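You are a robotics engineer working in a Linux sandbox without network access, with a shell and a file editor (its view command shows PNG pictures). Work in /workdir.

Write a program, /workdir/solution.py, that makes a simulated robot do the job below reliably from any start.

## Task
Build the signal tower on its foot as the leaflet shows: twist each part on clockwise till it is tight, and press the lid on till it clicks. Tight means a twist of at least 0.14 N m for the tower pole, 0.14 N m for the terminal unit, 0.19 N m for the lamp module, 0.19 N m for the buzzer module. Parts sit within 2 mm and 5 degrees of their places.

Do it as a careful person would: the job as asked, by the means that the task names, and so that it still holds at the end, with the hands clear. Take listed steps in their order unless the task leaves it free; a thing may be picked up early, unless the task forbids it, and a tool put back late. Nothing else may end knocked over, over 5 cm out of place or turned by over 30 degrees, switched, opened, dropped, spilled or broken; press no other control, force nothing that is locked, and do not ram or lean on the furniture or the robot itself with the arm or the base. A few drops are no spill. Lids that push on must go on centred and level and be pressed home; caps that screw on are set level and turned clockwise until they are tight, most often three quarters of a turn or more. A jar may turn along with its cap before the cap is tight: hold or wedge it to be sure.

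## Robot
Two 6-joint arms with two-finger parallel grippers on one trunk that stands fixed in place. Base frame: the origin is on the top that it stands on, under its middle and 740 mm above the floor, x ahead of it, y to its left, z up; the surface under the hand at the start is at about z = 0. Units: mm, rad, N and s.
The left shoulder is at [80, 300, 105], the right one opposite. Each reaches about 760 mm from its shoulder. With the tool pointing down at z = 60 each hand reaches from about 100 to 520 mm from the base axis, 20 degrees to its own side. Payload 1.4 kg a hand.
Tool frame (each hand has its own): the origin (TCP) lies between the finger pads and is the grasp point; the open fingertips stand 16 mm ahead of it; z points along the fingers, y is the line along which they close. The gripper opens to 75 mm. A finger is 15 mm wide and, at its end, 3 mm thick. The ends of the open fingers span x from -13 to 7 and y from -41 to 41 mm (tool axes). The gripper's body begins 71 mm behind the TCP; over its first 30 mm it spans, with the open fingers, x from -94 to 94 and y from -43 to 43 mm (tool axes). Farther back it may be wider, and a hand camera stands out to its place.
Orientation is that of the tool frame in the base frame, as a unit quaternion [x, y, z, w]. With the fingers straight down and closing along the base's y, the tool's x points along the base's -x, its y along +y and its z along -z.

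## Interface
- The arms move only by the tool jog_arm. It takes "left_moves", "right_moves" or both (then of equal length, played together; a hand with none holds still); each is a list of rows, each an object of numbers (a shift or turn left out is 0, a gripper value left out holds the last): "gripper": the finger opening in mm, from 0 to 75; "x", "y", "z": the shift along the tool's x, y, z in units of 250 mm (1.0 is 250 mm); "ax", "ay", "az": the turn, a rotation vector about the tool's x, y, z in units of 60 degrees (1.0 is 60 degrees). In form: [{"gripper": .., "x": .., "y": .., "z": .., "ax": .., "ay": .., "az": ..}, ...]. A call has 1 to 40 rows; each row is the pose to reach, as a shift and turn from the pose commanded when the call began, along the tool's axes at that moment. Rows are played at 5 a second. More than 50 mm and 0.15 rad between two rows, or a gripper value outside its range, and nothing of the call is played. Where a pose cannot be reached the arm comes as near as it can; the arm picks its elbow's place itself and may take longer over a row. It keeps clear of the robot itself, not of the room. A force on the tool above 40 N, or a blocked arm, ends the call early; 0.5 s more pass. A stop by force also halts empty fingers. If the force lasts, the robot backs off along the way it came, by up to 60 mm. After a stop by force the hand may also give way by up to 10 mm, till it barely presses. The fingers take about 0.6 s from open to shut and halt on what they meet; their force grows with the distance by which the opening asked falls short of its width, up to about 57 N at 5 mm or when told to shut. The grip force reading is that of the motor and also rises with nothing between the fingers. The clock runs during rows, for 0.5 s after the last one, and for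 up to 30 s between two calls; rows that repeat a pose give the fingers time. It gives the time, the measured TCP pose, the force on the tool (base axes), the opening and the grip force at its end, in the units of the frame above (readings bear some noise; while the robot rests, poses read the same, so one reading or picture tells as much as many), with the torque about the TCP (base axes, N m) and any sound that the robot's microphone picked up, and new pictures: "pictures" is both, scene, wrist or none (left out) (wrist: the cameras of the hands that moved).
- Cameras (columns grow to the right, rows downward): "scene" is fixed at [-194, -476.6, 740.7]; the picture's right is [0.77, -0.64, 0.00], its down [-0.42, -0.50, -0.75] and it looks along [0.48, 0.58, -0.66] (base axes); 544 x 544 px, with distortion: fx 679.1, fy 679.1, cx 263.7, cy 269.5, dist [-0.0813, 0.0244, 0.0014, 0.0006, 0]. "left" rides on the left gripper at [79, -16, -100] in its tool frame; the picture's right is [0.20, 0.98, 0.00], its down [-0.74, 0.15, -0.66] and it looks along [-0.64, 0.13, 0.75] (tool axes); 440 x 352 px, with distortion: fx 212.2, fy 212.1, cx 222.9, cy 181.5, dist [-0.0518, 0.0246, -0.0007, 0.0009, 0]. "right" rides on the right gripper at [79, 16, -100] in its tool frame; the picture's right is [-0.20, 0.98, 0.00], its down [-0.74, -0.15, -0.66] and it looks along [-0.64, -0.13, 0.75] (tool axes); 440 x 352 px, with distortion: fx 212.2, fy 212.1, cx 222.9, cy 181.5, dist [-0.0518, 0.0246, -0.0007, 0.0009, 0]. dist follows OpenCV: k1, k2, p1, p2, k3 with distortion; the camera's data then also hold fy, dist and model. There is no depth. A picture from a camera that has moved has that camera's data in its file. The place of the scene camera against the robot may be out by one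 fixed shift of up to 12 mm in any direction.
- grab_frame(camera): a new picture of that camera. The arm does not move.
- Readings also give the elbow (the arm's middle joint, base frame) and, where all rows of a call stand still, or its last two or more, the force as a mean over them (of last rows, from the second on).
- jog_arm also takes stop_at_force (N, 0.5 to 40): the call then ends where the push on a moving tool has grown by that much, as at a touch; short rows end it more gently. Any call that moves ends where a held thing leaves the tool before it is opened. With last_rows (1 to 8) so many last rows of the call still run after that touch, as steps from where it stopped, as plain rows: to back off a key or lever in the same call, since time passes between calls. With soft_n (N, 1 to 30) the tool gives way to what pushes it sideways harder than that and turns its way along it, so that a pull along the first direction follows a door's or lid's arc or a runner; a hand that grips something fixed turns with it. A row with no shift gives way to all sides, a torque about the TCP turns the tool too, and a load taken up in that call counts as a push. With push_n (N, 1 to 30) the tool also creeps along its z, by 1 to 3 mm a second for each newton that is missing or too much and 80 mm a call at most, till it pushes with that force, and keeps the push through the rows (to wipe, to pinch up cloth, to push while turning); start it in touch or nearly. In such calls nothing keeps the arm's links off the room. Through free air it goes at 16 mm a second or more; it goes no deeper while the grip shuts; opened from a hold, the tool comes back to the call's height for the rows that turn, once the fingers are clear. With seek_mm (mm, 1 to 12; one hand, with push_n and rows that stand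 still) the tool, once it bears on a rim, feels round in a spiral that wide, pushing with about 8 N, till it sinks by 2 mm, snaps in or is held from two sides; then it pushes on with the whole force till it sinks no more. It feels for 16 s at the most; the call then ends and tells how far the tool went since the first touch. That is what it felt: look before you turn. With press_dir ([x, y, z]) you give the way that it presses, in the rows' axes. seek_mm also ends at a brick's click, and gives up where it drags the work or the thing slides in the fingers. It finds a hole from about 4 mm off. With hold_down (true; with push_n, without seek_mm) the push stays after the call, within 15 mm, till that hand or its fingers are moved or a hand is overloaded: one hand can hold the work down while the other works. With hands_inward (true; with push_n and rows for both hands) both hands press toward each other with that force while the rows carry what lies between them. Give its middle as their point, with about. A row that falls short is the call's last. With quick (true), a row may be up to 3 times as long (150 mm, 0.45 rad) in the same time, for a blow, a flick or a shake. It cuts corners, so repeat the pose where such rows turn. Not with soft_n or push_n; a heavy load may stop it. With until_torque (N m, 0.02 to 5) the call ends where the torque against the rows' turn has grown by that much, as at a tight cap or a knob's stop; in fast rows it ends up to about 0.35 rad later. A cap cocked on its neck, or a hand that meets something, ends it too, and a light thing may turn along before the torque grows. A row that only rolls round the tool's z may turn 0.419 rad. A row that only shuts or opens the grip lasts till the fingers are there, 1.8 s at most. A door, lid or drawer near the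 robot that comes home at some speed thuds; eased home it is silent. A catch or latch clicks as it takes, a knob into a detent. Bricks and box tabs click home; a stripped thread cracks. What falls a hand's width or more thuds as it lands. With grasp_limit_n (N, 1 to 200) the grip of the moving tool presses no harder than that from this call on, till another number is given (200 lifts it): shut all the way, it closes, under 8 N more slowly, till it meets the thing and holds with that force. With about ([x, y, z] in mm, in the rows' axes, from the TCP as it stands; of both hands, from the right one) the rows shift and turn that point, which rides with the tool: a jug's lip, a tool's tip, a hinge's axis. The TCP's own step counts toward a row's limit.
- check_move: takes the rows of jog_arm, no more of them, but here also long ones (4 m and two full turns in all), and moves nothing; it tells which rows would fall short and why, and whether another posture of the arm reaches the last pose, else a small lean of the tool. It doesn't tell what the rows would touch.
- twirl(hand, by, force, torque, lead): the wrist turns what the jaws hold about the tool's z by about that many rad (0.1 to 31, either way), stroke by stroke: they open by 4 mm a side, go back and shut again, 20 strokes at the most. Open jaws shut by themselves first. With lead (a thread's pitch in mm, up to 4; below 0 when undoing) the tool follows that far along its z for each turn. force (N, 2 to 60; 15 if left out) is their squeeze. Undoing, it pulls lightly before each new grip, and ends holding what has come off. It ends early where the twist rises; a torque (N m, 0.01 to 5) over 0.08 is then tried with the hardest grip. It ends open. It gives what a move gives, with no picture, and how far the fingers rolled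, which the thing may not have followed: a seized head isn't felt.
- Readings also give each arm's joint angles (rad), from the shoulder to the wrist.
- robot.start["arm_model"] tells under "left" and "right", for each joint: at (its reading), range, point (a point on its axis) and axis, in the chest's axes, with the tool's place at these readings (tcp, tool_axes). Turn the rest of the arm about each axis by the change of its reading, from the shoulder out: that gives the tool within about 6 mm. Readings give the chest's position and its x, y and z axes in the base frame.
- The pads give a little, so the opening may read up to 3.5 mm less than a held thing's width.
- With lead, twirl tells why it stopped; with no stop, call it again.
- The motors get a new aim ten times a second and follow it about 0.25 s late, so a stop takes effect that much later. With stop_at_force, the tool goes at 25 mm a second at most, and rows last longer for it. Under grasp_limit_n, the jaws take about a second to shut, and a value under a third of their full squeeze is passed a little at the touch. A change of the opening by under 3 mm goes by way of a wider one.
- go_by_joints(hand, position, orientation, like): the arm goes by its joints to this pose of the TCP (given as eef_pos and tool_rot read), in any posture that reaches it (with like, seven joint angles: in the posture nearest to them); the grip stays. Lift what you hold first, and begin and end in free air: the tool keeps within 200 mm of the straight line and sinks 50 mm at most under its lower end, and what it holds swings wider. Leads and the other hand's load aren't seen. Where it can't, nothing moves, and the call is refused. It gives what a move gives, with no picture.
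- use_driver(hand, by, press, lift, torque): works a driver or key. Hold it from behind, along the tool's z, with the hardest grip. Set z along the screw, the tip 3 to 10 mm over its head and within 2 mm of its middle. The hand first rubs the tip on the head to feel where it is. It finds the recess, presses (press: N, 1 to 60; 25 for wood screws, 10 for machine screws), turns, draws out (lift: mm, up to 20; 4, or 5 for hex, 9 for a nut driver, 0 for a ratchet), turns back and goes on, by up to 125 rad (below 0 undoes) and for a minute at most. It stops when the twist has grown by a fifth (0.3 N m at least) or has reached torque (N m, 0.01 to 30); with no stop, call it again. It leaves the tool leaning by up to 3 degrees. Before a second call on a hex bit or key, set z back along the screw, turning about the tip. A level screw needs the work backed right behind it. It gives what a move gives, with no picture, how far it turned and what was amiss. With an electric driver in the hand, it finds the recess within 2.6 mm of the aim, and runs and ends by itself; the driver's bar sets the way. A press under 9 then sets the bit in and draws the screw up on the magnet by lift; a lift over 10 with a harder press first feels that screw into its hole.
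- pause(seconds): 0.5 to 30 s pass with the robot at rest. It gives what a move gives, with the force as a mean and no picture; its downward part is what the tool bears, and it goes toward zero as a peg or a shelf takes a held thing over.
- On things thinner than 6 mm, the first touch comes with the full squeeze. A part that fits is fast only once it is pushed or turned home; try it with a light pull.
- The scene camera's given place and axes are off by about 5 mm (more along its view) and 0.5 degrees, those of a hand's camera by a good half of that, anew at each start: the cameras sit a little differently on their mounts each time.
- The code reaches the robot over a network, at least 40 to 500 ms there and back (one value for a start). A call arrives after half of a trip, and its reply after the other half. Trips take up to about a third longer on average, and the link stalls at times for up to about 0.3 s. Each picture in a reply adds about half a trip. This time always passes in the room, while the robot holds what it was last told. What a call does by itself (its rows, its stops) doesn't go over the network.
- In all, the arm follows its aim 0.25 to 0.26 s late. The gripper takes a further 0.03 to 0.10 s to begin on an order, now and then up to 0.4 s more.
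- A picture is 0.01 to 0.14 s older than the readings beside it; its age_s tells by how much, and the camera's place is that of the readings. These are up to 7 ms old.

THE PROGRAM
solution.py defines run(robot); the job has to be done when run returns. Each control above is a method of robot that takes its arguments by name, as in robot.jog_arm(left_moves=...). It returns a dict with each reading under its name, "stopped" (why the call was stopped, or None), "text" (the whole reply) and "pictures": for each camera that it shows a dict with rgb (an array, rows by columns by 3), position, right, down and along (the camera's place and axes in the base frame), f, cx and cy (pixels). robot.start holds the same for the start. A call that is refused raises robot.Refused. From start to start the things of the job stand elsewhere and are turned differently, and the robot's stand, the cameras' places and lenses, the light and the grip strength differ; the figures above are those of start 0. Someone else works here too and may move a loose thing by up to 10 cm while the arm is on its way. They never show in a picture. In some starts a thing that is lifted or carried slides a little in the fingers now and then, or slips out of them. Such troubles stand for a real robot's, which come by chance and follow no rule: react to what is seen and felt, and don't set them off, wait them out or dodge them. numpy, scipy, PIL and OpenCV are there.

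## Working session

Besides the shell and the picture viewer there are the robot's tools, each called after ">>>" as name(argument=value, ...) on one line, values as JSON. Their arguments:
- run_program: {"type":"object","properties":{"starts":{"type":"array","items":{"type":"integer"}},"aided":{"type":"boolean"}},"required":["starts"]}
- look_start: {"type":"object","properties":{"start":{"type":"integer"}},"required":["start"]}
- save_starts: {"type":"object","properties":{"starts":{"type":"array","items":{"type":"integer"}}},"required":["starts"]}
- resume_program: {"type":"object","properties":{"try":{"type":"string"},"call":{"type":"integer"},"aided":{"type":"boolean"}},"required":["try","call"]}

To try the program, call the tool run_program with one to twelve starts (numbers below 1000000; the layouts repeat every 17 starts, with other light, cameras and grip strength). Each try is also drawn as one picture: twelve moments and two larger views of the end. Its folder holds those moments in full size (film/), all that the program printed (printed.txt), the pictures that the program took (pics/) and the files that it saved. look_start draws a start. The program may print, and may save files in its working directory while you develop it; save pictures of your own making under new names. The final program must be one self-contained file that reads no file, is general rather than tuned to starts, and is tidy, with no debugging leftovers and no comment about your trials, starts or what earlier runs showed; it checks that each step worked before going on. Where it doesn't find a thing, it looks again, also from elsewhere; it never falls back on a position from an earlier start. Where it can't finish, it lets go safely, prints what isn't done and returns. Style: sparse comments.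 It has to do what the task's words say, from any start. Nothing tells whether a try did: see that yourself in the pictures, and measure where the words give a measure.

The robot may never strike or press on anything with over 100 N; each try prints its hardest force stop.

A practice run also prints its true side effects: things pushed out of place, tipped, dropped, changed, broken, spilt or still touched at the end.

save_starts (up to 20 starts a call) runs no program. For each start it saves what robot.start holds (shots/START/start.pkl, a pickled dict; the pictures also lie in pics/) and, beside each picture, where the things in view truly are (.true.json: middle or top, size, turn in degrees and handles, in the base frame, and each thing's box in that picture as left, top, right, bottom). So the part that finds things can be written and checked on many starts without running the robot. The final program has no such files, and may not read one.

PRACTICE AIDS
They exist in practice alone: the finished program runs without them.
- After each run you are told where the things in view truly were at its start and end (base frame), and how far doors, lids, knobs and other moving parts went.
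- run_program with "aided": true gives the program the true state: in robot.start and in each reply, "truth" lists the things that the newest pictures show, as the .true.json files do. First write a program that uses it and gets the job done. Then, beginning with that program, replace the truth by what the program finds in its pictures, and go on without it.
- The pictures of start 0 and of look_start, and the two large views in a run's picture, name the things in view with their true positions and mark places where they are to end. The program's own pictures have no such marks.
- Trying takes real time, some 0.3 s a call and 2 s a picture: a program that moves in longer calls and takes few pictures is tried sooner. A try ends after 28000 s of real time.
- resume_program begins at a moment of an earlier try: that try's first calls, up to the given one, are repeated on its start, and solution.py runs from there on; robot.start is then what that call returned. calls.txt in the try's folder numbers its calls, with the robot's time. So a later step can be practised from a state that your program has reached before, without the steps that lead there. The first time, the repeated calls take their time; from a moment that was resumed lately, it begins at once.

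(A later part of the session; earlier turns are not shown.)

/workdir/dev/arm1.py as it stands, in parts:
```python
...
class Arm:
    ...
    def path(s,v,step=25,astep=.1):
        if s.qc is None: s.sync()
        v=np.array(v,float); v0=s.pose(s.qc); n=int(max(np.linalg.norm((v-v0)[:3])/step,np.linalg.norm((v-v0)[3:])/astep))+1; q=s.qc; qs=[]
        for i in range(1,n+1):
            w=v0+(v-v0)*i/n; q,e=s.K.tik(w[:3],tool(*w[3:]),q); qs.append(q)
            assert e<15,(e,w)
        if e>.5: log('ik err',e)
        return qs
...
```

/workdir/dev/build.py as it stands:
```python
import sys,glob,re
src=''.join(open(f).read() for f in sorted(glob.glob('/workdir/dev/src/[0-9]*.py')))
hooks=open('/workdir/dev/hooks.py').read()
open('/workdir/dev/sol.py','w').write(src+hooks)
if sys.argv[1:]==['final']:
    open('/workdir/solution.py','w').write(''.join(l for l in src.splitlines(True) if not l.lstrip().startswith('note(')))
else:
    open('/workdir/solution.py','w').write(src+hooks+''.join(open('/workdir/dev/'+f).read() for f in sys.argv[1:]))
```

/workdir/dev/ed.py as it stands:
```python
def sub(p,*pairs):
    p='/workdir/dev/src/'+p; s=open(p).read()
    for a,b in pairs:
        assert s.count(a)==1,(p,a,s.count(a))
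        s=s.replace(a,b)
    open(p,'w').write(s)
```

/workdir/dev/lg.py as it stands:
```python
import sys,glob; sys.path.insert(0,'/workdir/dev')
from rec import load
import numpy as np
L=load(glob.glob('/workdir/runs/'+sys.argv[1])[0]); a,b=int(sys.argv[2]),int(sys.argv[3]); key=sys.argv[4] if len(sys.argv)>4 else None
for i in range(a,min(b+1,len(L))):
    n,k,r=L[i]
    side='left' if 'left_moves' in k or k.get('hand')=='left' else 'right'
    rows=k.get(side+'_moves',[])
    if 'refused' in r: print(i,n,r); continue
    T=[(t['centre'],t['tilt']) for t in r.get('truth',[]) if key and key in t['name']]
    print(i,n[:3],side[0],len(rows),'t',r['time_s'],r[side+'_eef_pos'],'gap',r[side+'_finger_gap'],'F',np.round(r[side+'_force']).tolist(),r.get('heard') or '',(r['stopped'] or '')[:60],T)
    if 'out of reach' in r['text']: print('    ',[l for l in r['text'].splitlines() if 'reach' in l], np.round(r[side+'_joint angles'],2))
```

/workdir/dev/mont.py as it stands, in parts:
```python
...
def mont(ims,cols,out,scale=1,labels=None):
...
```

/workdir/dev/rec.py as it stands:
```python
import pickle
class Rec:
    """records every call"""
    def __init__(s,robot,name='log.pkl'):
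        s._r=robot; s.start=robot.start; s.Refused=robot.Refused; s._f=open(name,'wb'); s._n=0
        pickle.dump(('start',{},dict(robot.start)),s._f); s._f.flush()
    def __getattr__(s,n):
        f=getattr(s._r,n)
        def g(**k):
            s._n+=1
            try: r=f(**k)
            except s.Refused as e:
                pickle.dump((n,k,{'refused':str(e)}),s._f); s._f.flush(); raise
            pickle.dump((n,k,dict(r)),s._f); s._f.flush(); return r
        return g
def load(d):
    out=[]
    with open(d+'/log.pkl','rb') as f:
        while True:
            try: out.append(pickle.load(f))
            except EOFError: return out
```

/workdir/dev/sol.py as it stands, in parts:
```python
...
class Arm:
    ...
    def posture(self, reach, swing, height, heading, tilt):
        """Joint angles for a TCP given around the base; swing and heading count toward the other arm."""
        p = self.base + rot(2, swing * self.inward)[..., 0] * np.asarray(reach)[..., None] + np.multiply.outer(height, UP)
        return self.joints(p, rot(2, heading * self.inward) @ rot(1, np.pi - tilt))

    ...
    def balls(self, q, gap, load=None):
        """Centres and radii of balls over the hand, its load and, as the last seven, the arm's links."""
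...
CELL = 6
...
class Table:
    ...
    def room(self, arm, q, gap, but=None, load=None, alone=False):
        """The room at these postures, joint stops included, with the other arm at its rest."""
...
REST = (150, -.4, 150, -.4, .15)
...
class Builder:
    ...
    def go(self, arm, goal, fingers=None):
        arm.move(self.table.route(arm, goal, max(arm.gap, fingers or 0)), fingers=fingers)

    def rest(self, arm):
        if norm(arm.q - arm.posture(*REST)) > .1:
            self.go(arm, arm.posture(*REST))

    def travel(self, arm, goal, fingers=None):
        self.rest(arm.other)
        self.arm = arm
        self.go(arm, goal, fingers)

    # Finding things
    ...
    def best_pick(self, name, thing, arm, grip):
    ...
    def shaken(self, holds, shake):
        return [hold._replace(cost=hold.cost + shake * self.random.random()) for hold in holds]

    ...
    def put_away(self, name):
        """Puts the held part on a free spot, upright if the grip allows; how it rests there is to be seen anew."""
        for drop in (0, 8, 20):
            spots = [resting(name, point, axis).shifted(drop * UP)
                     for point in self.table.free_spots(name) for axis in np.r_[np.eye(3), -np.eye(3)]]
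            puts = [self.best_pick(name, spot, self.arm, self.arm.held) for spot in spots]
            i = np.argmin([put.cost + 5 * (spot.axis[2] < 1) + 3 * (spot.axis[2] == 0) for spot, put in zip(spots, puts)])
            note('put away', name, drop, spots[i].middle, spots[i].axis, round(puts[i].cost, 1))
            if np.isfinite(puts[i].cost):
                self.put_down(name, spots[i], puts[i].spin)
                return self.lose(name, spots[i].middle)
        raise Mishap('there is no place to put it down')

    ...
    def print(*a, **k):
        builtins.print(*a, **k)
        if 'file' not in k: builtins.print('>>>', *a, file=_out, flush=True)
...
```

>>> run_program(starts=[71,65,73,74], aided=true)

```text
start 71: the program ran to its end; ended at 1415 s after 646 calls; force stops 0; side effects: none; picture: runs/047_start71/film.png
truly, at the start (base frame, mm): tower pole middle [191.0, -192.0, 30.0], turned 122.0 degrees; terminal unit middle [184.0, 54.0, 21.0], turned 99.0 degrees; lamp module middle [255.0, -115.0, 21.0], turned 100.0 degrees; lamp module middle [295.0, 291.0, 21.0], turned 135.0 degrees; lamp module middle [120.0, -72.0, 21.0], turned -46.0 degrees; buzzer module middle [372.0, 84.0, 21.0], turned -136.0 degrees; tower lid middle [256.0, 144.0, 8.0], turned -108.0 degrees; small maze ring middle [456.0, -411.0, 9.0], turned -30.0 degrees; ring binder middle [530.0, 520.0, 159.0], turned -90.0 degrees; clear cover middle [295.0, -530.0, 22.0], turned -70.0 degrees; cover rest middle [295.0, -530.0, 6.0], turned -90.0 degrees; brass nut middle [445.0, -550.0, 8.0], turned -90.0 degrees; leaflet middle [537.0, -30.0, 133.0], turned -95.0 degrees
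truly, at the end (base frame, mm): tower pole middle [300.0, 20.0, 44.0], turned 51.0 degrees; terminal unit middle [300.0, 20.0, 85.0], turned 17.0 degrees; lamp module middle [300.0, 20.0, 122.0], turned 74.0 degrees; lamp module middle [300.0, 20.0, 158.0], turned -152.0 degrees; lamp module middle [300.0, 20.0, 194.0], turned -74.0 degrees; buzzer module middle [300.0, 20.0, 230.0], turned 138.0 degrees; tower lid middle [300.0, 20.0, 254.0], turned -135.0 degrees; clear cover middle [295.0, -530.0, 22.0], turned -70.0 degrees; cover rest middle [295.0, -530.0, 6.0], turned -90.0 degrees; small maze ring middle [456.0, -411.0, 9.0], turned -30.0 degrees; brass nut middle [445.0, -550.0, 8.0], turned -90.0 degrees; ring binder middle [530.0, 520.0, 159.0], turned -90.0 degrees
pole: FORCED DROP
pole: it has been moved
pole: there is no free way
terminal unit: FORCED DROP
amber lamp: FORCED DROP
amber lamp: the lid has been moved
red lamp: it has been moved
buzzer: FORCED DROP
The tower is built.

start 65: the program ran to its end; ended at 1609 s after 791 calls; force stops 0; side effects: none; picture: runs/047_start65/film.png
truly, at the start (base frame, mm): tower pole middle [363.0, -127.0, 30.0], turned -150.0 degrees; terminal unit middle [390.0, 366.0, 21.0], turned -40.0 degrees; lamp module middle [228.0, -30.0, 21.0], turned 115.0 degrees; lamp module middle [154.0, 209.0, 21.0], turned -171.0 degrees; buzzer module middle [366.0, 186.0, 21.0], turned 161.0 degrees; tower lid middle [370.0, -10.0, 8.0], turned 137.0 degrees; small maze ring middle [456.0, -361.0, 9.0], turned -30.0 degrees; clear cover middle [295.0, -480.0, 22.0], turned -70.0 degrees; brass nut middle [445.0, -500.0, 8.0], turned -90.0 degrees; cover rest middle [295.0, -480.0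, 6.0], turned -90.0 degrees; leaflet middle [581.0, 68.0, 133.0], turned -91.0 degrees; ring binder middle [530.0, 570.0, 159.0], turned -90.0 degrees
truly, at the end (base frame, mm): tower pole middle [300.0, 70.0, 44.0], turned 58.0 degrees; terminal unit middle [300.0, 70.0, 85.0], turned -45.0 degrees; lamp module middle [300.0, 70.0, 122.0], turned 85.0 degrees; lamp module middle [300.0, 70.0, 158.0], turned -136.0 degrees; lamp module middle [300.0, 70.0, 194.0], turned -163.0 degrees; buzzer module middle [300.0, 70.0, 230.0], turned 87.0 degrees; tower lid middle [300.0, 70.0, 254.0], turned 154.0 degrees; clear cover middle [295.0, -480.0, 22.0], turned -70.0 degrees; cover rest middle [295.0, -480.0, 6.0], turned -90.0 degrees; small maze ring middle [456.0, -361.0, 9.0], turned -30.0 degrees; brass nut middle [445.0, -500.0, 8.0], turned -90.0 degrees; ring binder middle [530.0, 570.0, 159.0], turned -90.0 degrees
pole: FORCED DROP
pole: the arm fell short
pole: it has been moved
terminal unit: FORCED DROP
amber lamp: the arm fell short
amber lamp: FORCED DROP
buzzer: it has been moved
buzzer: FORCED DROP
The tower is built.

start 73: the program ran to its end; ended at 366 s after 158 calls; force stops 0; side effects: tw pole is still touched; picture: runs/047_start73/film.png
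truly, at the start (base frame, mm): tower pole middle [181.0, -69.0, 30.0], turned -115.0 degrees; terminal unit middle [221.0, 58.0, 21.0], turned -106.0 degrees; lamp module middle [303.0, -70.0, 21.0], turned 169.0 degrees; lamp module middle [190.0, 284.0, 21.0], turned -102.0 degrees; lamp module middle [350.0, 34.0, 21.0], turned 43.0 degrees; buzzer module middle [299.0, 300.0, 21.0], turned -63.0 degrees; tower lid middle [426.0, 221.0, 8.0], turned -38.0 degrees; small maze ring middle [456.0, -261.0, 9.0], turned -30.0 degrees; brass nut middle [445.0, -400.0, 8.0], turned -90.0 degrees; clear cover middle [295.0, -380.0, 22.0], turned -70.0 degrees; cover rest middle [295.0, -380.0, 6.0], turned -90.0 degrees; leaflet middle [587.0, 303.0, 133.0], turned -90.0 degrees; leaflet middle [591.0, -630.0, 133.0], turned -90.0 degrees; ring binder middle [530.0, 670.0, 159.0], turned -90.0 degrees
truly, at the end (base frame, mm): tower pole middle [208.0, 356.0, 125.0], turned 88.0 degrees; terminal unit middle [221.0, 58.0, 21.0], turned -106.0 degrees; lamp module middle [303.0, -70.0, 21.0], turned 169.0 degrees; lamp module middle [190.0, 284.0, 21.0], turned -102.0 degrees; lamp module middle [350.0, 34.0, 21.0], turned 43.0 degrees; buzzer module middle [299.0, 300.0, 21.0], turned -63.0 degrees; tower lid middle [426.0, 221.0, 8.0], turned -38.0 degrees; clear cover middle [295.0, -380.0, 22.0], turned -70.0 degrees; cover rest middle [295.0, -380.0, 6.0], turned -90.0 degrees; brass nut middle [445.0, -400.0, 8.0], turned -90.0 degrees; small maze ring middle [456.0, -261.0, 9.0], turned -30.0 degrees; leaflet middle [587.0, 303.0, 133.0], turned -90.0 degrees
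pole: FORCED DROP
pole: it has been moved
pole: there is no free way
pole: there is no free way
pole: there is no free way
pole: there is no free way
pole: there is no free way
pole: there is no free way
pole: there is no free way
Not done: pole, terminal unit, green lamp, amber lamp, red lamp, buzzer, lid

start 74: the program ran to its end; ended at 1254 s after 608 calls; force stops 0; side effects: none; picture: runs/047_start74/film.png
truly, at the start (base frame, mm): tower pole middle [210.0, 176.0, 30.0], turned 45.0 degrees; terminal unit middle [187.0, -38.0, 21.0], turned -28.0 degrees; lamp module middle [289.0, -190.0, 21.0], turned -85.0 degrees; lamp module middle [355.0, 76.0, 21.0], turned -76.0 degrees; lamp module middle [138.0, -184.0, 21.0], turned 28.0 degrees; buzzer module middle [201.0, 85.0, 21.0], turned 19.0 degrees; tower lid middle [370.0, -215.0, 8.0], turned -98.0 degrees; small maze ring middle [456.0, -411.0, 9.0], turned -30.0 degrees; ring binder middle [530.0, 520.0, 159.0], turned -90.0 degrees; clear cover middle [295.0, -530.0, 22.0], turned -70.0 degrees; cover rest middle [295.0, -530.0, 6.0], turned -90.0 degrees; brass nut middle [445.0, -550.0, 8.0], turned -90.0 degrees; leaflet middle [539.0, -9.0, 133.0], turned -89.0 degrees
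truly, at the end (base frame, mm): tower pole middle [300.0, 20.0, 44.0], turned 124.0 degrees; terminal unit middle [300.0, 20.0, 85.0], turned 101.0 degrees; lamp module middle [300.0, 20.0, 122.0], turned -145.0 degrees; lamp module middle [300.0, 20.0, 158.0], turned -125.0 degrees; lamp module middle [300.0, 20.0, 194.0], turned -52.0 degrees; buzzer module middle [300.0, 20.0, 230.0], turned -38.0 degrees; tower lid middle [300.0, 20.0, 254.0], turned -57.0 degrees; clear cover middle [295.0, -530.0, 22.0], turned -70.0 degrees; cover rest middle [295.0, -530.0, 6.0], turned -90.0 degrees; small maze ring middle [456.0, -411.0, 9.0], turned -30.0 degrees; brass nut middle [445.0, -550.0, 8.0], turned -90.0 degrees; ring binder middle [530.0, 520.0, 159.0], turned -90.0 degrees
green lamp: FORCED DROP
amber lamp: FORCED DROP
red lamp: it has been moved
red lamp: the arm fell short
red lamp: the arm fell short
red lamp: FORCED DROP
lid: FORCED DROP
The tower is built.
```

```bash
cd /workdir; cp dev/final_v2.py solution.py; grep -v "stroke\|  step\|tower \|offset\|search" runs/047_start73/notes.txt | cut -c1-210 | tail -48
```

```text
[80] put away pole 0 [ 190.  -155.    12.3] [1. 0. 0.] 1.1
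[80] route 0.15 11.3 0.0 [11.3 15.4] 1.2 0.8
[87] route 0 36.0 0.0 [38.4 36. ] 0.8 0.8
[89] route 0 31.5 0.0 [36. 62.] 1.5 1.5
[91] route 0 62.0 0.0 [62. 62.] 0.6 0.6
[93] route 0 29.2 0.0 [62.  57.8] 1.7 1.7
[95] identify pole [(0.66, [192.0, -158.0, 12.0], [1.0, -0.0, 0.0]), (0.36, [192.0, -154.0, 12.0], [0.9, -0.4, 0.0]), (0.36, [184.0, -158.0, 12.0], [-1.0, 0.0, 0.0])]
[95] rescue pole right [2.41 3.21 0.  ]
[95] route 0.15 31.5 0.0 [56.2 33.9] 3.0 2.7
[97] locate pole 0.59 [ 2.1  1.3 -0.6] [-0.    0.   -0.01] 0.0 | true [195.0, -159.0, 13.0] yaw -91.0 tilt 90
[99] locate pole 0.74 [-0.2 -4.5 -2.3] [-0.   -0.05 -0.04] -0.0 | true [195.0, -159.0, 13.0] yaw -91.0 tilt 90
>>> pole: it has been moved
[102] rescue pole right [2.41 4.8  0.  ]
[102] route 0 31.1 0.0 [31.9 36.6] 0.2 0.2
[104] locate pole 0.56 [5.6 3.9 0.7] [0.   0.05 0.06] 0.0 | true [195.0, -159.0, 13.0] yaw -91.0 tilt 90
[106] locate pole 0.73 [ 2.2 -3.7  1.2] [-0.   -0.03 -0.02] 0.0 | true [195.0, -159.0, 13.0] yaw -91.0 tilt 90
[110] follow pole [0.81 0.7 ] [ 4.5 -0.4 -1.8] [ 0.  -0.1  0.9] [-0.1 -1.2  0.4] 23.6
[111] meeting 668 44 6
[111] route 0.15 14.9 0.0 [14.9 43.9] 3.0 2.9
[113] follow pole [0.88 0.78] [-1.4 -4.6 -4.5] [ 0.1 -0.9  0.5] [ 0.2  0.5 -0.4] 23.2
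[113] route 0.15 24.3 0.0 [50.  24.3] 1.9 1.8
[115] offered 0.44 [-6.9 -4.2 -7.2] [304.68 -41.2  345.88] | true [306.0, -48.0, 337.0] yaw 31.0 tilt 34
[117] offered 0.49 [-0.8 -1.3 -3.4] [297.81 -45.35 338.71] | true [306.0, -48.0, 337.0] yaw 31.0 tilt 34
[131] follow pole [0.26 0.39] [  9.3 -12.2  -8.4] [  8.3 -11.8  -7.6] [-0.4  1.1 -0.6] 23.6
[131] put away pole 0 [ 190.   -155.     29.25] [0. 0. 1.] 0.0
[131] route 0.06 -34.0 53.0 [10.8  4.3] 3.5 2.7
>>> pole: there is no free way
[135] put away pole 0 [ 190.   -155.     29.25] [0. 0. 1.] 0.0
[135] route 0.06 -22.0 36.4 [17.6  4.3] 3.9 2.7
>>> pole: there is no free way
[139] put away pole 0 [ 190.   -155.     29.25] [0. 0. 1.] 0.0
[139] route 0.06 -23.5 49.1 [17.6  4.3] 3.8 2.7
>>> pole: there is no free way
[143] put away pole 0 [ 190.   -155.     29.25] [0. 0. 1.] 0.0
[143] route 0.06 2.0 14.0 [17.6  4.3] 5.0 2.7
>>> pole: there is no free way
[147] put away pole 0 [ 190.   -155.     29.25] [0. 0. 1.] 0.0
[147] route 0.06 -34.0 51.4 [17.6  4.3] 3.6 2.7
>>> pole: there is no free way
[151] put away pole 0 [ 190.   -155.     29.25] [0. 0. 1.] 0.0
[151] route 0.06 -2.6 21.0 [17.6  4.3] 4.7 2.7
>>> pole: there is no free way
[155] put away pole 0 [ 190.   -155.     29.25] [0. 0. 1.] 0.0
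[155] route 0.06 -3.0 23.2 [14.4  4.3] 5.7 2.7
>>> pole: there is no free way
[155] route 0.15 31.0 0.0 [57.4 50. ] 2.2 2.1
[156] route 0.06 4.3 9.2 [14.4  4.3] 5.9 2.7
>>> Not done: pole, terminal unit, green lamp, amber lamp, red lamp, buzzer, lid
```

```bash
cd /workdir; for r in 047_start71 047_start65 047_start74; do echo == $r; grep -B4 "no free way\|fell short" runs/$r/notes.txt | cut -c1-190; done
```

```text
== 047_start71
[89] offered 0.56 [ 1.3  0.9 -0.4] [ 267.9  -191.24  168.15] | true [265.0, -189.0, 169.0] yaw -3.0 tilt 72
[98] follow pole [0.56 0.51] [-2.1  0.4 -1.6] [-0.6  0.5 -0.1] [-0.2 -0.4  0.1] 23.4
[98] put away pole 0 [415.   340.    29.25] [0. 0. 1.] 0.0
[98] route 0.06 -12.0 9.3 [-7. 48.] 2.3 1.3
>>> pole: there is no free way
== 047_start65
[93] identify pole [(0.58, [93.0, -176.0, 12.0], [-0.4, 0.9, 0.0]), (0.46, [95.0, -182.0, 12.0], [0.4, -0.9, 0.0]), (0.33, [95.0, -182.0, 29.0], [-0.0, -0.0, 1.0])]
[93] forced ends 3.4367577937727383 [-3.  0. 10.]
[93] route 0.15 11.8 0.0 [35.  11.8] 0.9 0.6
[95] locate pole 0.43 [-0.8 -1.1 -1.2] [-0.01 -0.01 -0.  ] 1.0 | true [98.0, -172.0, 13.0] yaw 27.0 tilt 90
>>> pole: the arm fell short
--
[461] tower 0.71 [ 0.1  0.9 -0.2] [-0.3 -0.4] [299.1  62.    0. ]
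[461] on tower green lamp 0.79 [1.4 0.2 1.1] | true [300.0, 70.0, 122.0] yaw 85.0 tilt 0
[462] plan amber lamp 2.9 right [0.84 1.77 2.55] [ 1.11  2.04 -0.  ] None
[462] route 0.12 8.3 2.9 [ 8.3 16.7] 3.4 2.6
>>> amber lamp: the arm fell short
== 047_start74
>>> red lamp: it has been moved
[355] plan red lamp 5.2 left [ 0.84  4.1  -2.26] [ 1.11  0.19 -1.85] None
[355] route 0 20.0 1.4 [50.4 20. ] 0.4 0.4
[357] locate red lamp 0.56 [ 0.5 -0.3  0.7] [ 0.  0. -0.] 0.7 | true [129.0, -188.0, 21.0] yaw 30.0 tilt 0
>>> red lamp: the arm fell short
[362] plan red lamp 6.5 left [ 0.84  5.36 -2.26] [ 1.11  0.19 -1.85] None
[362] route 0 9.8 0.0 [19.6  9.8] 0.1 0.1
[364] locate red lamp 0.53 [-0.3  0.7 -1. ] [ 0.  0. -0.] 0.8 | true [129.0, -188.0, 21.0] yaw 30.0 tilt 0
>>> red lamp: the arm fell short
```

```bash
cd /workdir; head -34 runs/047_start73/notes.txt | grep -v search | cut -c1-190; cat dev/e1.py | head -30; python3 dev/lg.py 047_start73 117 158 | cut -c1-150 | awk 'NR<18 || NR>36'
```

```text
[38] known {'green lamp': [299.0, -68.0], 'amber lamp': [184.0, 287.0], 'red lamp': [346.0, 36.0], 'foot': [295.0, 173.0], 'lid': [421.0, 224.0], 'buzzer': [293.0, 303.0], 'terminal unit': [
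[38] plan pole 2.2 left [ 0.    0.04 -1.28] [ 2.2   1.54 -2.54] None
[38] route 0.15 26.3 0.0 [50.  26.3] 2.3 2.1
[40] locate pole 0.29 [-2.3  0.8 -0.3] [ 0.01 -0.   -0.  ] 1.0 | true [181.0, -69.0, 30.0] yaw -115.0 tilt 0
[42] locate pole 0.37 [ 0.2  0.4 -0.7] [ 0.01 -0.   -0.  ] 1.0 | true [181.0, -69.0, 30.0] yaw -115.0 tilt 0
[50] follow pole [0.42 0.37] [-0.  0.  0.] [ 0.1 -0.8 -0.7] [ 0.9 -0.4 -0. ] 23.6
[51] route 0.15 25.9 0.0 [25.9 31.5] 2.5 2.4
[55] dropped pole 6 32 [250.09 -65.06 146.46] | true [253.0, -116.0, 13.0] yaw -152.0 tilt 90
>>> pole: FORCED DROP
[59] route 0 50.0 0.0 [62.9 50. ] 1.9 1.9
[60] route 0.06 -10.0 9.3 [-10.  68.] 4.0 1.4
[63] route 0 37.3 0.0 [68.  37.3] 1.6 1.6
[65] route 0 35.8 0.0 [38.4 36.7] 0.6 0.6
[67] route 0 36.4 0.0 [36.4 50. ] 1.2 1.2
[69] identify pole [(0.65, [248.0, -114.0, 12.0], [0.4, -0.9, 0.0]), (0.41, [246.0, -106.0, 12.0], [-0.4, 0.9, 0.0]), (0.4, [240.0, -98.0, 29.0], [0.0, 0.0, -1.0])]
[69] forced ends 1.2759799069571318 [-3.  0. 10.]
[69] route 0 35.7 0.0 [50.  35.7] 1.0 1.0
[71] locate pole 0.49 [ 0.5  0.1 -0.8] [ 0.04  0.02 -0.02] 1.0 | true [253.0, -116.0, 13.0] yaw -152.0 tilt 90
[73] locate pole 0.57 [-0.3  1.5  0.1] [-0. -0.  0.] 1.0 | true [253.0, -116.0, 13.0] yaw -152.0 tilt 90
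[79] follow pole [0.71 0.23] [-9.1  8.8  6.2] [ 0.6  0.8 -0. ] [0.1 0.1 0.2] 58.0
[80] put away pole 0 [ 190.  -155.    12.3] [1. 0. 0.] 1.1
[80] route 0.15 11.3 0.0 [11.3 15.4] 1.2 0.8
[87] route 0 36.0 0.0 [38.4 36. ] 0.8 0.8
[89] route 0 31.5 0.0 [36. 62.] 1.5 1.5
import sys,glob,os; sys.path.insert(0,'/workdir/dev')
from o1 import *
from multiprocessing import Pool
KEY=lambda n:{'pole': 'tower pole', 'lid': 'tower lid', 'buzzer': 'buzzer module'}.get(n, 'lamp module' if 'lamp' in n else n)
DIRS=[d for p in ('021_*','022_*','036_*','037_*','038_*','039_*') for d in sorted(glob.glob('/workdir/runs/'+p))]
def one(d):
    log={}
    sol.note=lambda *a,**k: a[0]=='search' and log.__setitem__(a[1],a[3])
    b,pics=offline(d,14 if d[14:17] in('021','022') else 16); TT=load(d)[0][2].get('truth') or []
    row=[]
    for n in CUES:
        L=log.get(n,[]); best=L[0] if L else (0,[0,0]); second=max([s for s,p in L if norm(np.subtract(p,best[1]))>40],default=0)
        T=[t for t in TT if t['name']==KEY(n)]; err=min([norm((b.known[n].origin-t['centre'])[:2]) for t in T],default=-1) if n in b.known else 999
        row.append(f"{best[0]:.2f}/{second:.2f}"+('!%d'%err if err>25 else ''))
    for a in b.arms: a.robot=a.reply=None
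    b.failures=None
    pickle.dump((b,pics),open('/tmp/sv_'+d[14:]+'.pkl','wb'))
    return d[14:]+' '+' '.join(row)
if __name__=='__main__':
    dirs=[d for p in sys.argv[1:] for d in sorted(glob.glob('/workdir/runs/'+p))] or DIRS
    with Pool(2) as P:
        for r in P.imap(one,dirs): print(r,flush=True)
117 jog l 1 t 271.9 [288.3, -21.2, 367.3] gap 47.1 F [1.0, -0.0, 2.0]   []
118 jog l 4 t 273.6 [295.3, -35.1, 353.8] gap 46.8 F [-0.0, 4.0, 4.0]   []
119 jog l 2 t 274.8 [295.5, -35.6, 353.4] gap 46.8 F [0.0, 2.0, 5.0]   []
120 jog l 2 t 276.0 [297.2, -37.3, 349.8] gap 46.8 F [1.0, 4.0, 6.0]   []
121 jog l 2 t 277.2 [298.1, -38.3, 350.7] gap 46.8 F [-2.0, 6.0, -3.0]   []
122 jog l 2 t 278.4 [293.9, -44.4, 356.1] gap 47.1 F [3.0, -2.0, 5.0]   []
123 jog l 2 t 279.6 [296.2, -42.4, 353.4] gap 47.1 F [1.0, -1.0, 5.0]   []
124 jog l 2 t 280.8 [295.0, -43.2, 353.0] gap 47.1 F [1.0, 0.0, 4.0]   []
125 jog l 2 t 282.1 [297.6, -41.6, 351.1] gap 47.1 F [2.0, -2.0, 6.0]   []
126 jog l 3 t 286.5 [302.2, -35.7, 347.5] gap 24.5 F [2.0, 1.0, 4.0]   []
127 jog l 3 t 287.8 [302.1, -35.7, 347.5] gap 23.6 F [1.0, -0.0, 5.0]   []
128 jog r 1 t 288.8 [306.6, -64.1, 324.6] gap 23.2 F [-0.0, -2.0, -3.0]   []
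129 jog r 3 t 290.4 [305.0, -62.5, 324.6] gap 46.5 F [0.0, -2.0, -2.0]   []
130 jog r 6 t 292.4 [287.9, -113.5, 313.1] gap 46.5 F [2.0, 2.0, 2.0]   []
131 jog l 1 t 293.4 [301.9, -35.5, 343.2] gap 23.6 F [0.0, 0.0, 1.0]   []
132 jog r 1 t 297.4 [287.4, -113.4, 312.5] gap 46.5 F [1.0, 2.0, -0.0]   []
133 jog r 3 t 298.8 [287.4, -113.4, 312.5] gap 46.5 F [-1.0, 0.0, -1.0]   []
153 jog r 3 t 339.0 [287.4, -113.4, 312.5] gap 46.5 F [-1.0, 1.0, -0.0]   []
154 jog l 3 t 340.4 [351.0, 0.5, 338.4] gap 23.6 F [2.0, -2.0, 2.0]   []
155 jog l 5 t 342.2 [374.1, -0.6, 310.5] gap 23.6 F [3.0, -2.0, 3.0]   []
156 jog l 18 t 349.5 [207.3, 353.9, 149.8] gap 23.6 F [2.0, 0.0, 2.0]   []
157 jog r 40 t 360.6 [159.7, -157.5, 291.1] gap 46.5 F [1.0, 0.0, 3.0]   []
158 jog r 24 t 366.2 [203.0, -358.7, 149.2] gap 46.5 F [-3.0, 0.0, -3.0]   []
```

```bash
cd /workdir/dev; cat hm.py; python3 build.py; cp final_v2.py ../solution.py; python3 e1.py 047_start73 047_start71; rm -f v.png; python3 hm.py 047_start73 047_start71
```

```text
import sys,pickle,os; sys.path.insert(0,'/workdir/dev')
import sol; from sol import *; from mont import mont
ims=[]
for r in sys.argv[1:]:
    b,pics=pickle.load(open(f'/tmp/sv_{r}.pkl','rb'))
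    solid=(b.table.field<=0).sum(2)*CELL
    im=cv2.applyColorMap(np.clip(solid*255/460,0,255).astype(np.uint8),cv2.COLORMAP_VIRIDIS)[::-1,::-1]
    im=cv2.resize(im,None,fx=3,fy=3,interpolation=cv2.INTER_NEAREST)
    for y in range(-600,601,200): cv2.putText(im,str(y),(int((722-y)/2)-15,355),0,.4,(255,255,255))
    ims.append(im)
b,pics=pickle.load(open(f'/tmp/sv_{sys.argv[1]}.pkl','rb'))
ims+=[np.ascontiguousarray(pics[i].lens['rgb'][::-1,::-1,::-1]) for i in (0,5)]
mont(ims,2,'/workdir/dev/v.png',1,sys.argv[1:]+['v0','v5'])
047_start73 0.42/0.00 0.25/0.07 0.37/0.01 0.50/0.17 0.49/0.26 0.28/0.18 0.36/0.11 0.33/0.18
047_start71 0.33/0.00 0.36/0.05 0.30/0.00 0.50/0.16 0.54/0.28 0.28/0.15 0.37/0.10 0.27/0.10
```

View /workdir/dev/v.png

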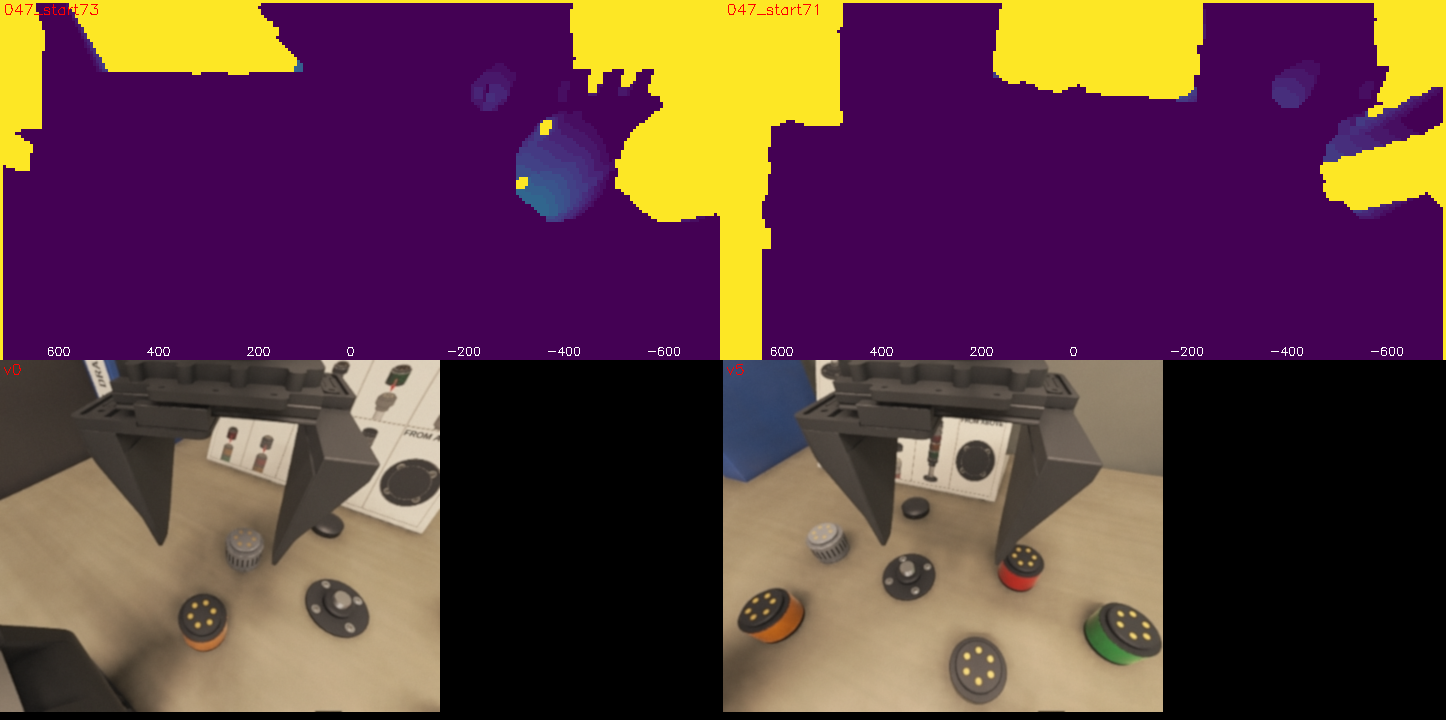

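```bash
cd /workdir/dev; python3 - <<'E'
from ed import sub
sub('4_job.py',
("""        self.rest(arm.other)
        self.arm = arm
        self.go(arm, goal, fingers)
""","""        \"\"\"One arm works while the other rests; each may have to make way for the other first.\"\"\"
        try:
            self.rest(arm.other)
        except Mishap:
            self.rest(arm)
            self.rest(arm.other)
        self.arm = arm
        self.go(arm, goal, fingers)
"""),
("""            puts = [self.best_pick(name, spot, self.arm, self.arm.held) for spot in spots]
""","""            puts = self.shaken([self.best_pick(name, spot, self.arm, self.arm.held) for spot in spots], .5)
"""))
E
cat > m4.py <<'E'
import sys,pickle,glob; sys.path.insert(0,'/workdir/dev')
import sol; from sol import *
for f in sorted(glob.glob('/tmp/sv_04[37]*.pkl')):
    b,pics=pickle.load(open(f,'rb'))
    print(f[8:-4],[np.round([b.table.room(a,a.posture(*r)[None],75,alone=True)[0] for r in [REST,(150,-.4,220,-.4,.15),(120,-.4,190,-.4,.15),(150,0,190,0,.15)]]).tolist() for a in b.arms])
E
python3 build.py; cp final_v2.py ../solution.py; python3 e1.py '043_*' >/dev/null; python3 m4.py
```

```text
043_start52 [[23.0, -29.0, -17.0, -7.0], [27.0, -24.0, -13.0, -2.0]]
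043_start53 [[28.0, -24.0, -12.0, -2.0], [-31.0, -20.0, -8.0, 3.0]]
043_start54 [[30.0, -21.0, -10.0, 1.0], [22.0, -30.0, -18.0, -7.0]]
043_start55 [[20.0, -32.0, -19.0, -10.0], [-40.0, -28.0, -16.0, -6.0]]
043_start56 [[31.0, -20.0, -8.0, 2.0], [8.0, -24.0, -12.0, -1.0]]
043_start57 [[39.0, -13.0, -1.0, 10.0], [32.0, -20.0, -7.0, 3.0]]
043_start58 [[30.0, -22.0, -10.0, 0.0], [-38.0, -28.0, -16.0, -6.0]]
043_start59 [[30.0, -21.0, -10.0, 1.0], [19.0, -33.0, -21.0, -10.0]]
043_start60 [[12.0, -39.0, -27.0, -17.0], [-40.0, -29.0, -18.0, -7.0]]
043_start61 [[27.0, -25.0, -13.0, -3.0], [-34.0, -26.0, -14.0, -4.0]]
043_start62 [[-23.0, -23.0, -11.0, -0.0], [27.0, -25.0, -12.0, -2.0]]
043_start63 [[24.0, -28.0, -16.0, -5.0], [-38.0, -25.0, -13.0, -2.0]]
047_start71 [[30.0, -21.0, -10.0, 1.0], [24.0, -28.0, -15.0, -5.0]]
047_start73 [[32.0, -20.0, -8.0, 2.0], [-10.0, -23.0, -11.0, -1.0]]
```

```bash
cd /workdir/dev; rm -f v.png; python3 - <<'E'
import sys,pickle,os
import sol; from sol import *; from mont import mont
ims=[];R=['043_start55','043_start60','043_start62','043_start63']
for r in R:
    b,pics=pickle.load(open(f'/tmp/sv_{r}.pkl','rb'))
    solid=(b.table.field<=0).sum(2)*CELL
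    im=cv2.applyColorMap(np.clip(solid*255/460,0,255).astype(np.uint8),cv2.COLORMAP_VIRIDIS)[::-1,::-1]
    im=cv2.resize(im,None,fx=3,fy=3,interpolation=cv2.INTER_NEAREST)
    for a in b.arms:
        c,rr=a.balls(a.posture(*REST),75)
        for p,s in zip(c,rr): cv2.circle(im,(int((722-p[1])/2),int((640-p[0])/2)),int(s/2),(0,0,255),1)
    for y in range(-600,601,200): cv2.putText(im,str(y),(int((722-y)/2)-15,355),0,.4,(255,255,255))
    ims.append(im)
b,pics=pickle.load(open(f'/tmp/sv_{R[0]}.pkl','rb'))
ims+=[np.ascontiguousarray(pics[i].lens['rgb'][::-1,::-1,::-1]) for i in (8,13)]
mont(ims,2,'/workdir/dev/v.png',1,R+['v8','v13'])
E
```

```text
(no output)
```

View /workdir/dev/v.png

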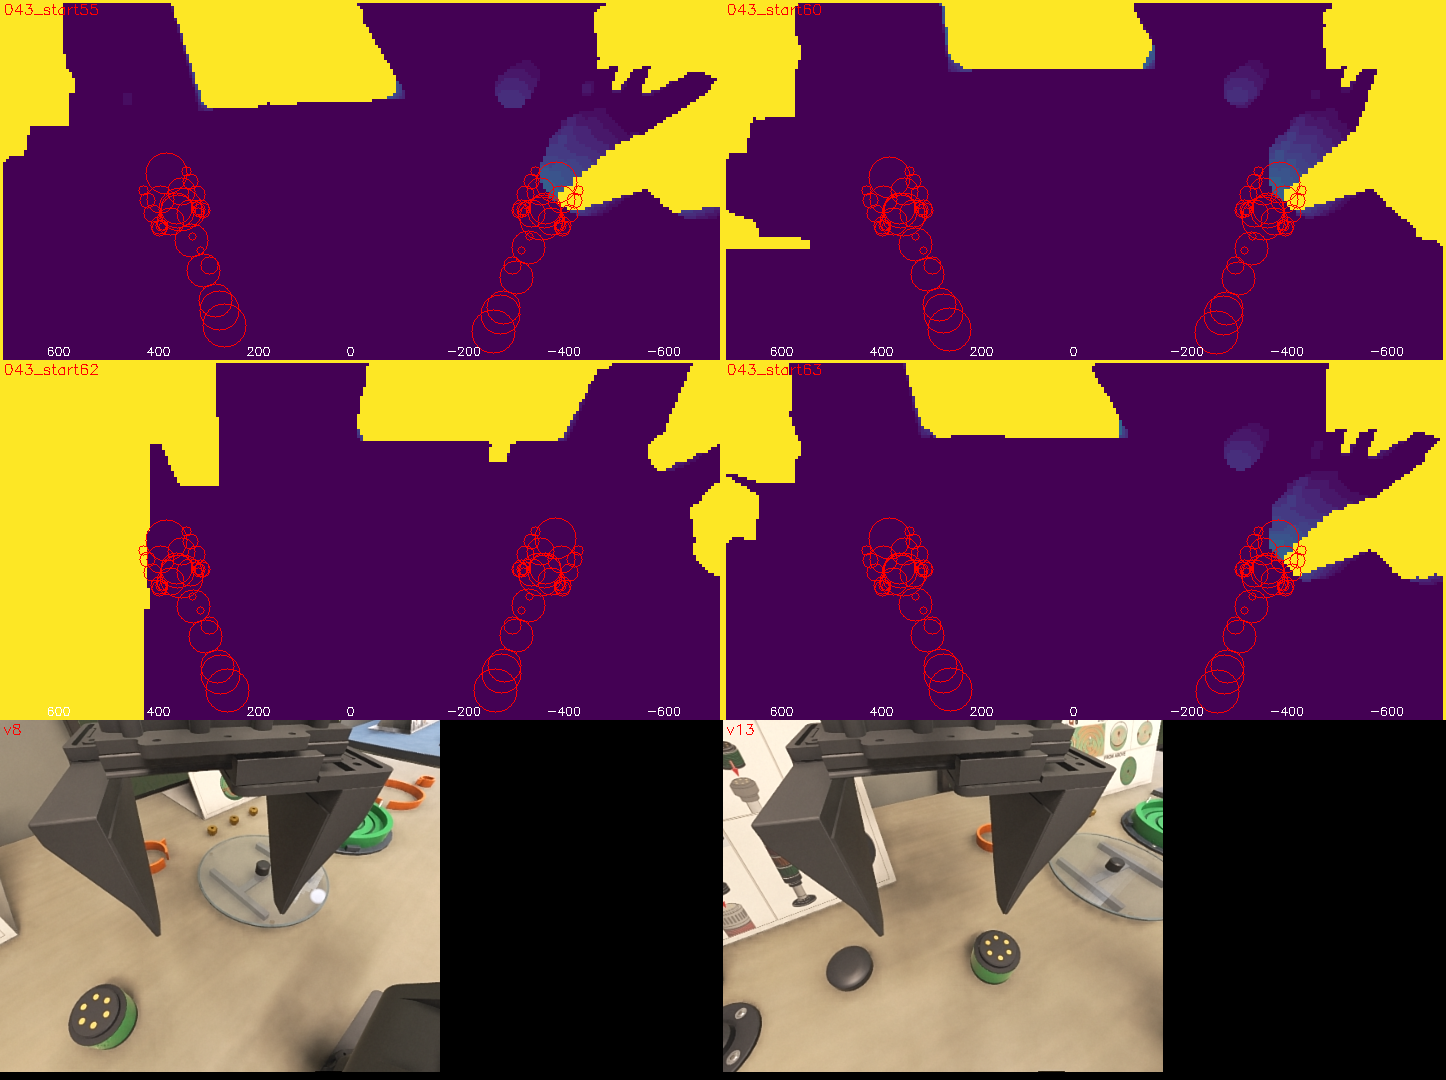

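```bash
cd /workdir/dev; python3 - <<'E'
import glob,numpy as np
from rec import load
for d in ['043_start62','043_start52','043_start53','043_start54','043_start55','040_start45','022_start28','021_start28']:
    g=glob.glob('/workdir/runs/'+d)
    if not g: continue
    L=load(g[0]); out=[]
    for i,(n,k,r) in enumerate(L):
        if 'left_moves' in k and 'refused' not in r and r['left_eef_pos'][1]>340 and abs(r['left_eef_pos'][2]-150)<8 and r['left_eef_pos'][0]<230:
            out.append((i,r['left_eef_pos'],np.round(r['left_force']).tolist(),np.round(r['left_joint angles'],3)[[0,5,6]].tolist()))
    print(d); [print('  ',o) for o in out[:4]]
E
ls ../runs/046_start113/film; rm -f v.png; python3 - <<'E'
import cv2,glob,numpy as np
f=sorted(glob.glob('/workdir/runs/046_start113/film/*.png'))[-1]; im=cv2.imread(f); print(im.shape)
P=sorted(glob.glob('/workdir/runs/046_start113/pics/*left.png'))
cv2.imwrite('v.png',cv2.resize(im,None,fx=2,fy=2,interpolation=cv2.INTER_CUBIC))
E
```

```text
043_start62
   (22, [199.9, 358.4, 153.9], [3.0, 0.0, 2.0], [-0.4, 1.566, -0.007])
043_start52
   (22, [198.2, 357.4, 153.0], [2.0, 0.0, 3.0], [-0.398, 1.567, 0.003])
   (285, [198.6, 353.7, 148.1], [3.0, 0.0, 2.0], [-0.38, 1.573, 0.038])
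   (400, [197.5, 354.4, 149.0], [3.0, -0.0, 2.0], [-0.389, 1.567, 0.028])
043_start53
   (22, [199.3, 357.7, 153.1], [2.0, -0.0, 2.0], [-0.398, 1.564, -0.007])
   (189, [205.4, 355.9, 151.6], [2.0, 0.0, 2.0], [-0.377, 1.559, -0.003])
   (275, [206.1, 355.5, 149.0], [1.0, -1.0, 2.0], [-0.382, 1.55, -0.01])
   (379, [207.2, 355.7, 148.9], [1.0, -2.0, 1.0], [-0.38, 1.55, -0.009])
043_start54
   (22, [199.2, 357.6, 153.8], [1.0, 1.0, 2.0], [-0.396, 1.566, -0.007])
   (235, [196.8, 359.3, 148.6], [3.0, -1.0, 2.0], [-0.384, 1.585, -0.033])
   (389, [197.1, 360.8, 148.1], [2.0, -1.0, 1.0], [-0.393, 1.583, -0.042])
043_start55
   (22, [199.2, 358.8, 153.1], [2.0, -1.0, 2.0], [-0.4, 1.571, 0.005])
   (258, [199.9, 349.2, 148.5], [0.0, -1.0, 2.0], [-0.374, 1.553, 0.045])
   (334, [200.3, 349.1, 149.1], [1.0, -2.0, 2.0], [-0.374, 1.552, 0.049])
021_start28
00_0s.png
01_24s.png
02_47s.png
03_108s.png
04_139s.png
05_181s.png
06_227s.png
07_286s.png
08_366s.png
09_527s.png
10_651s.png
11_795s.png
(400, 640, 3)
```

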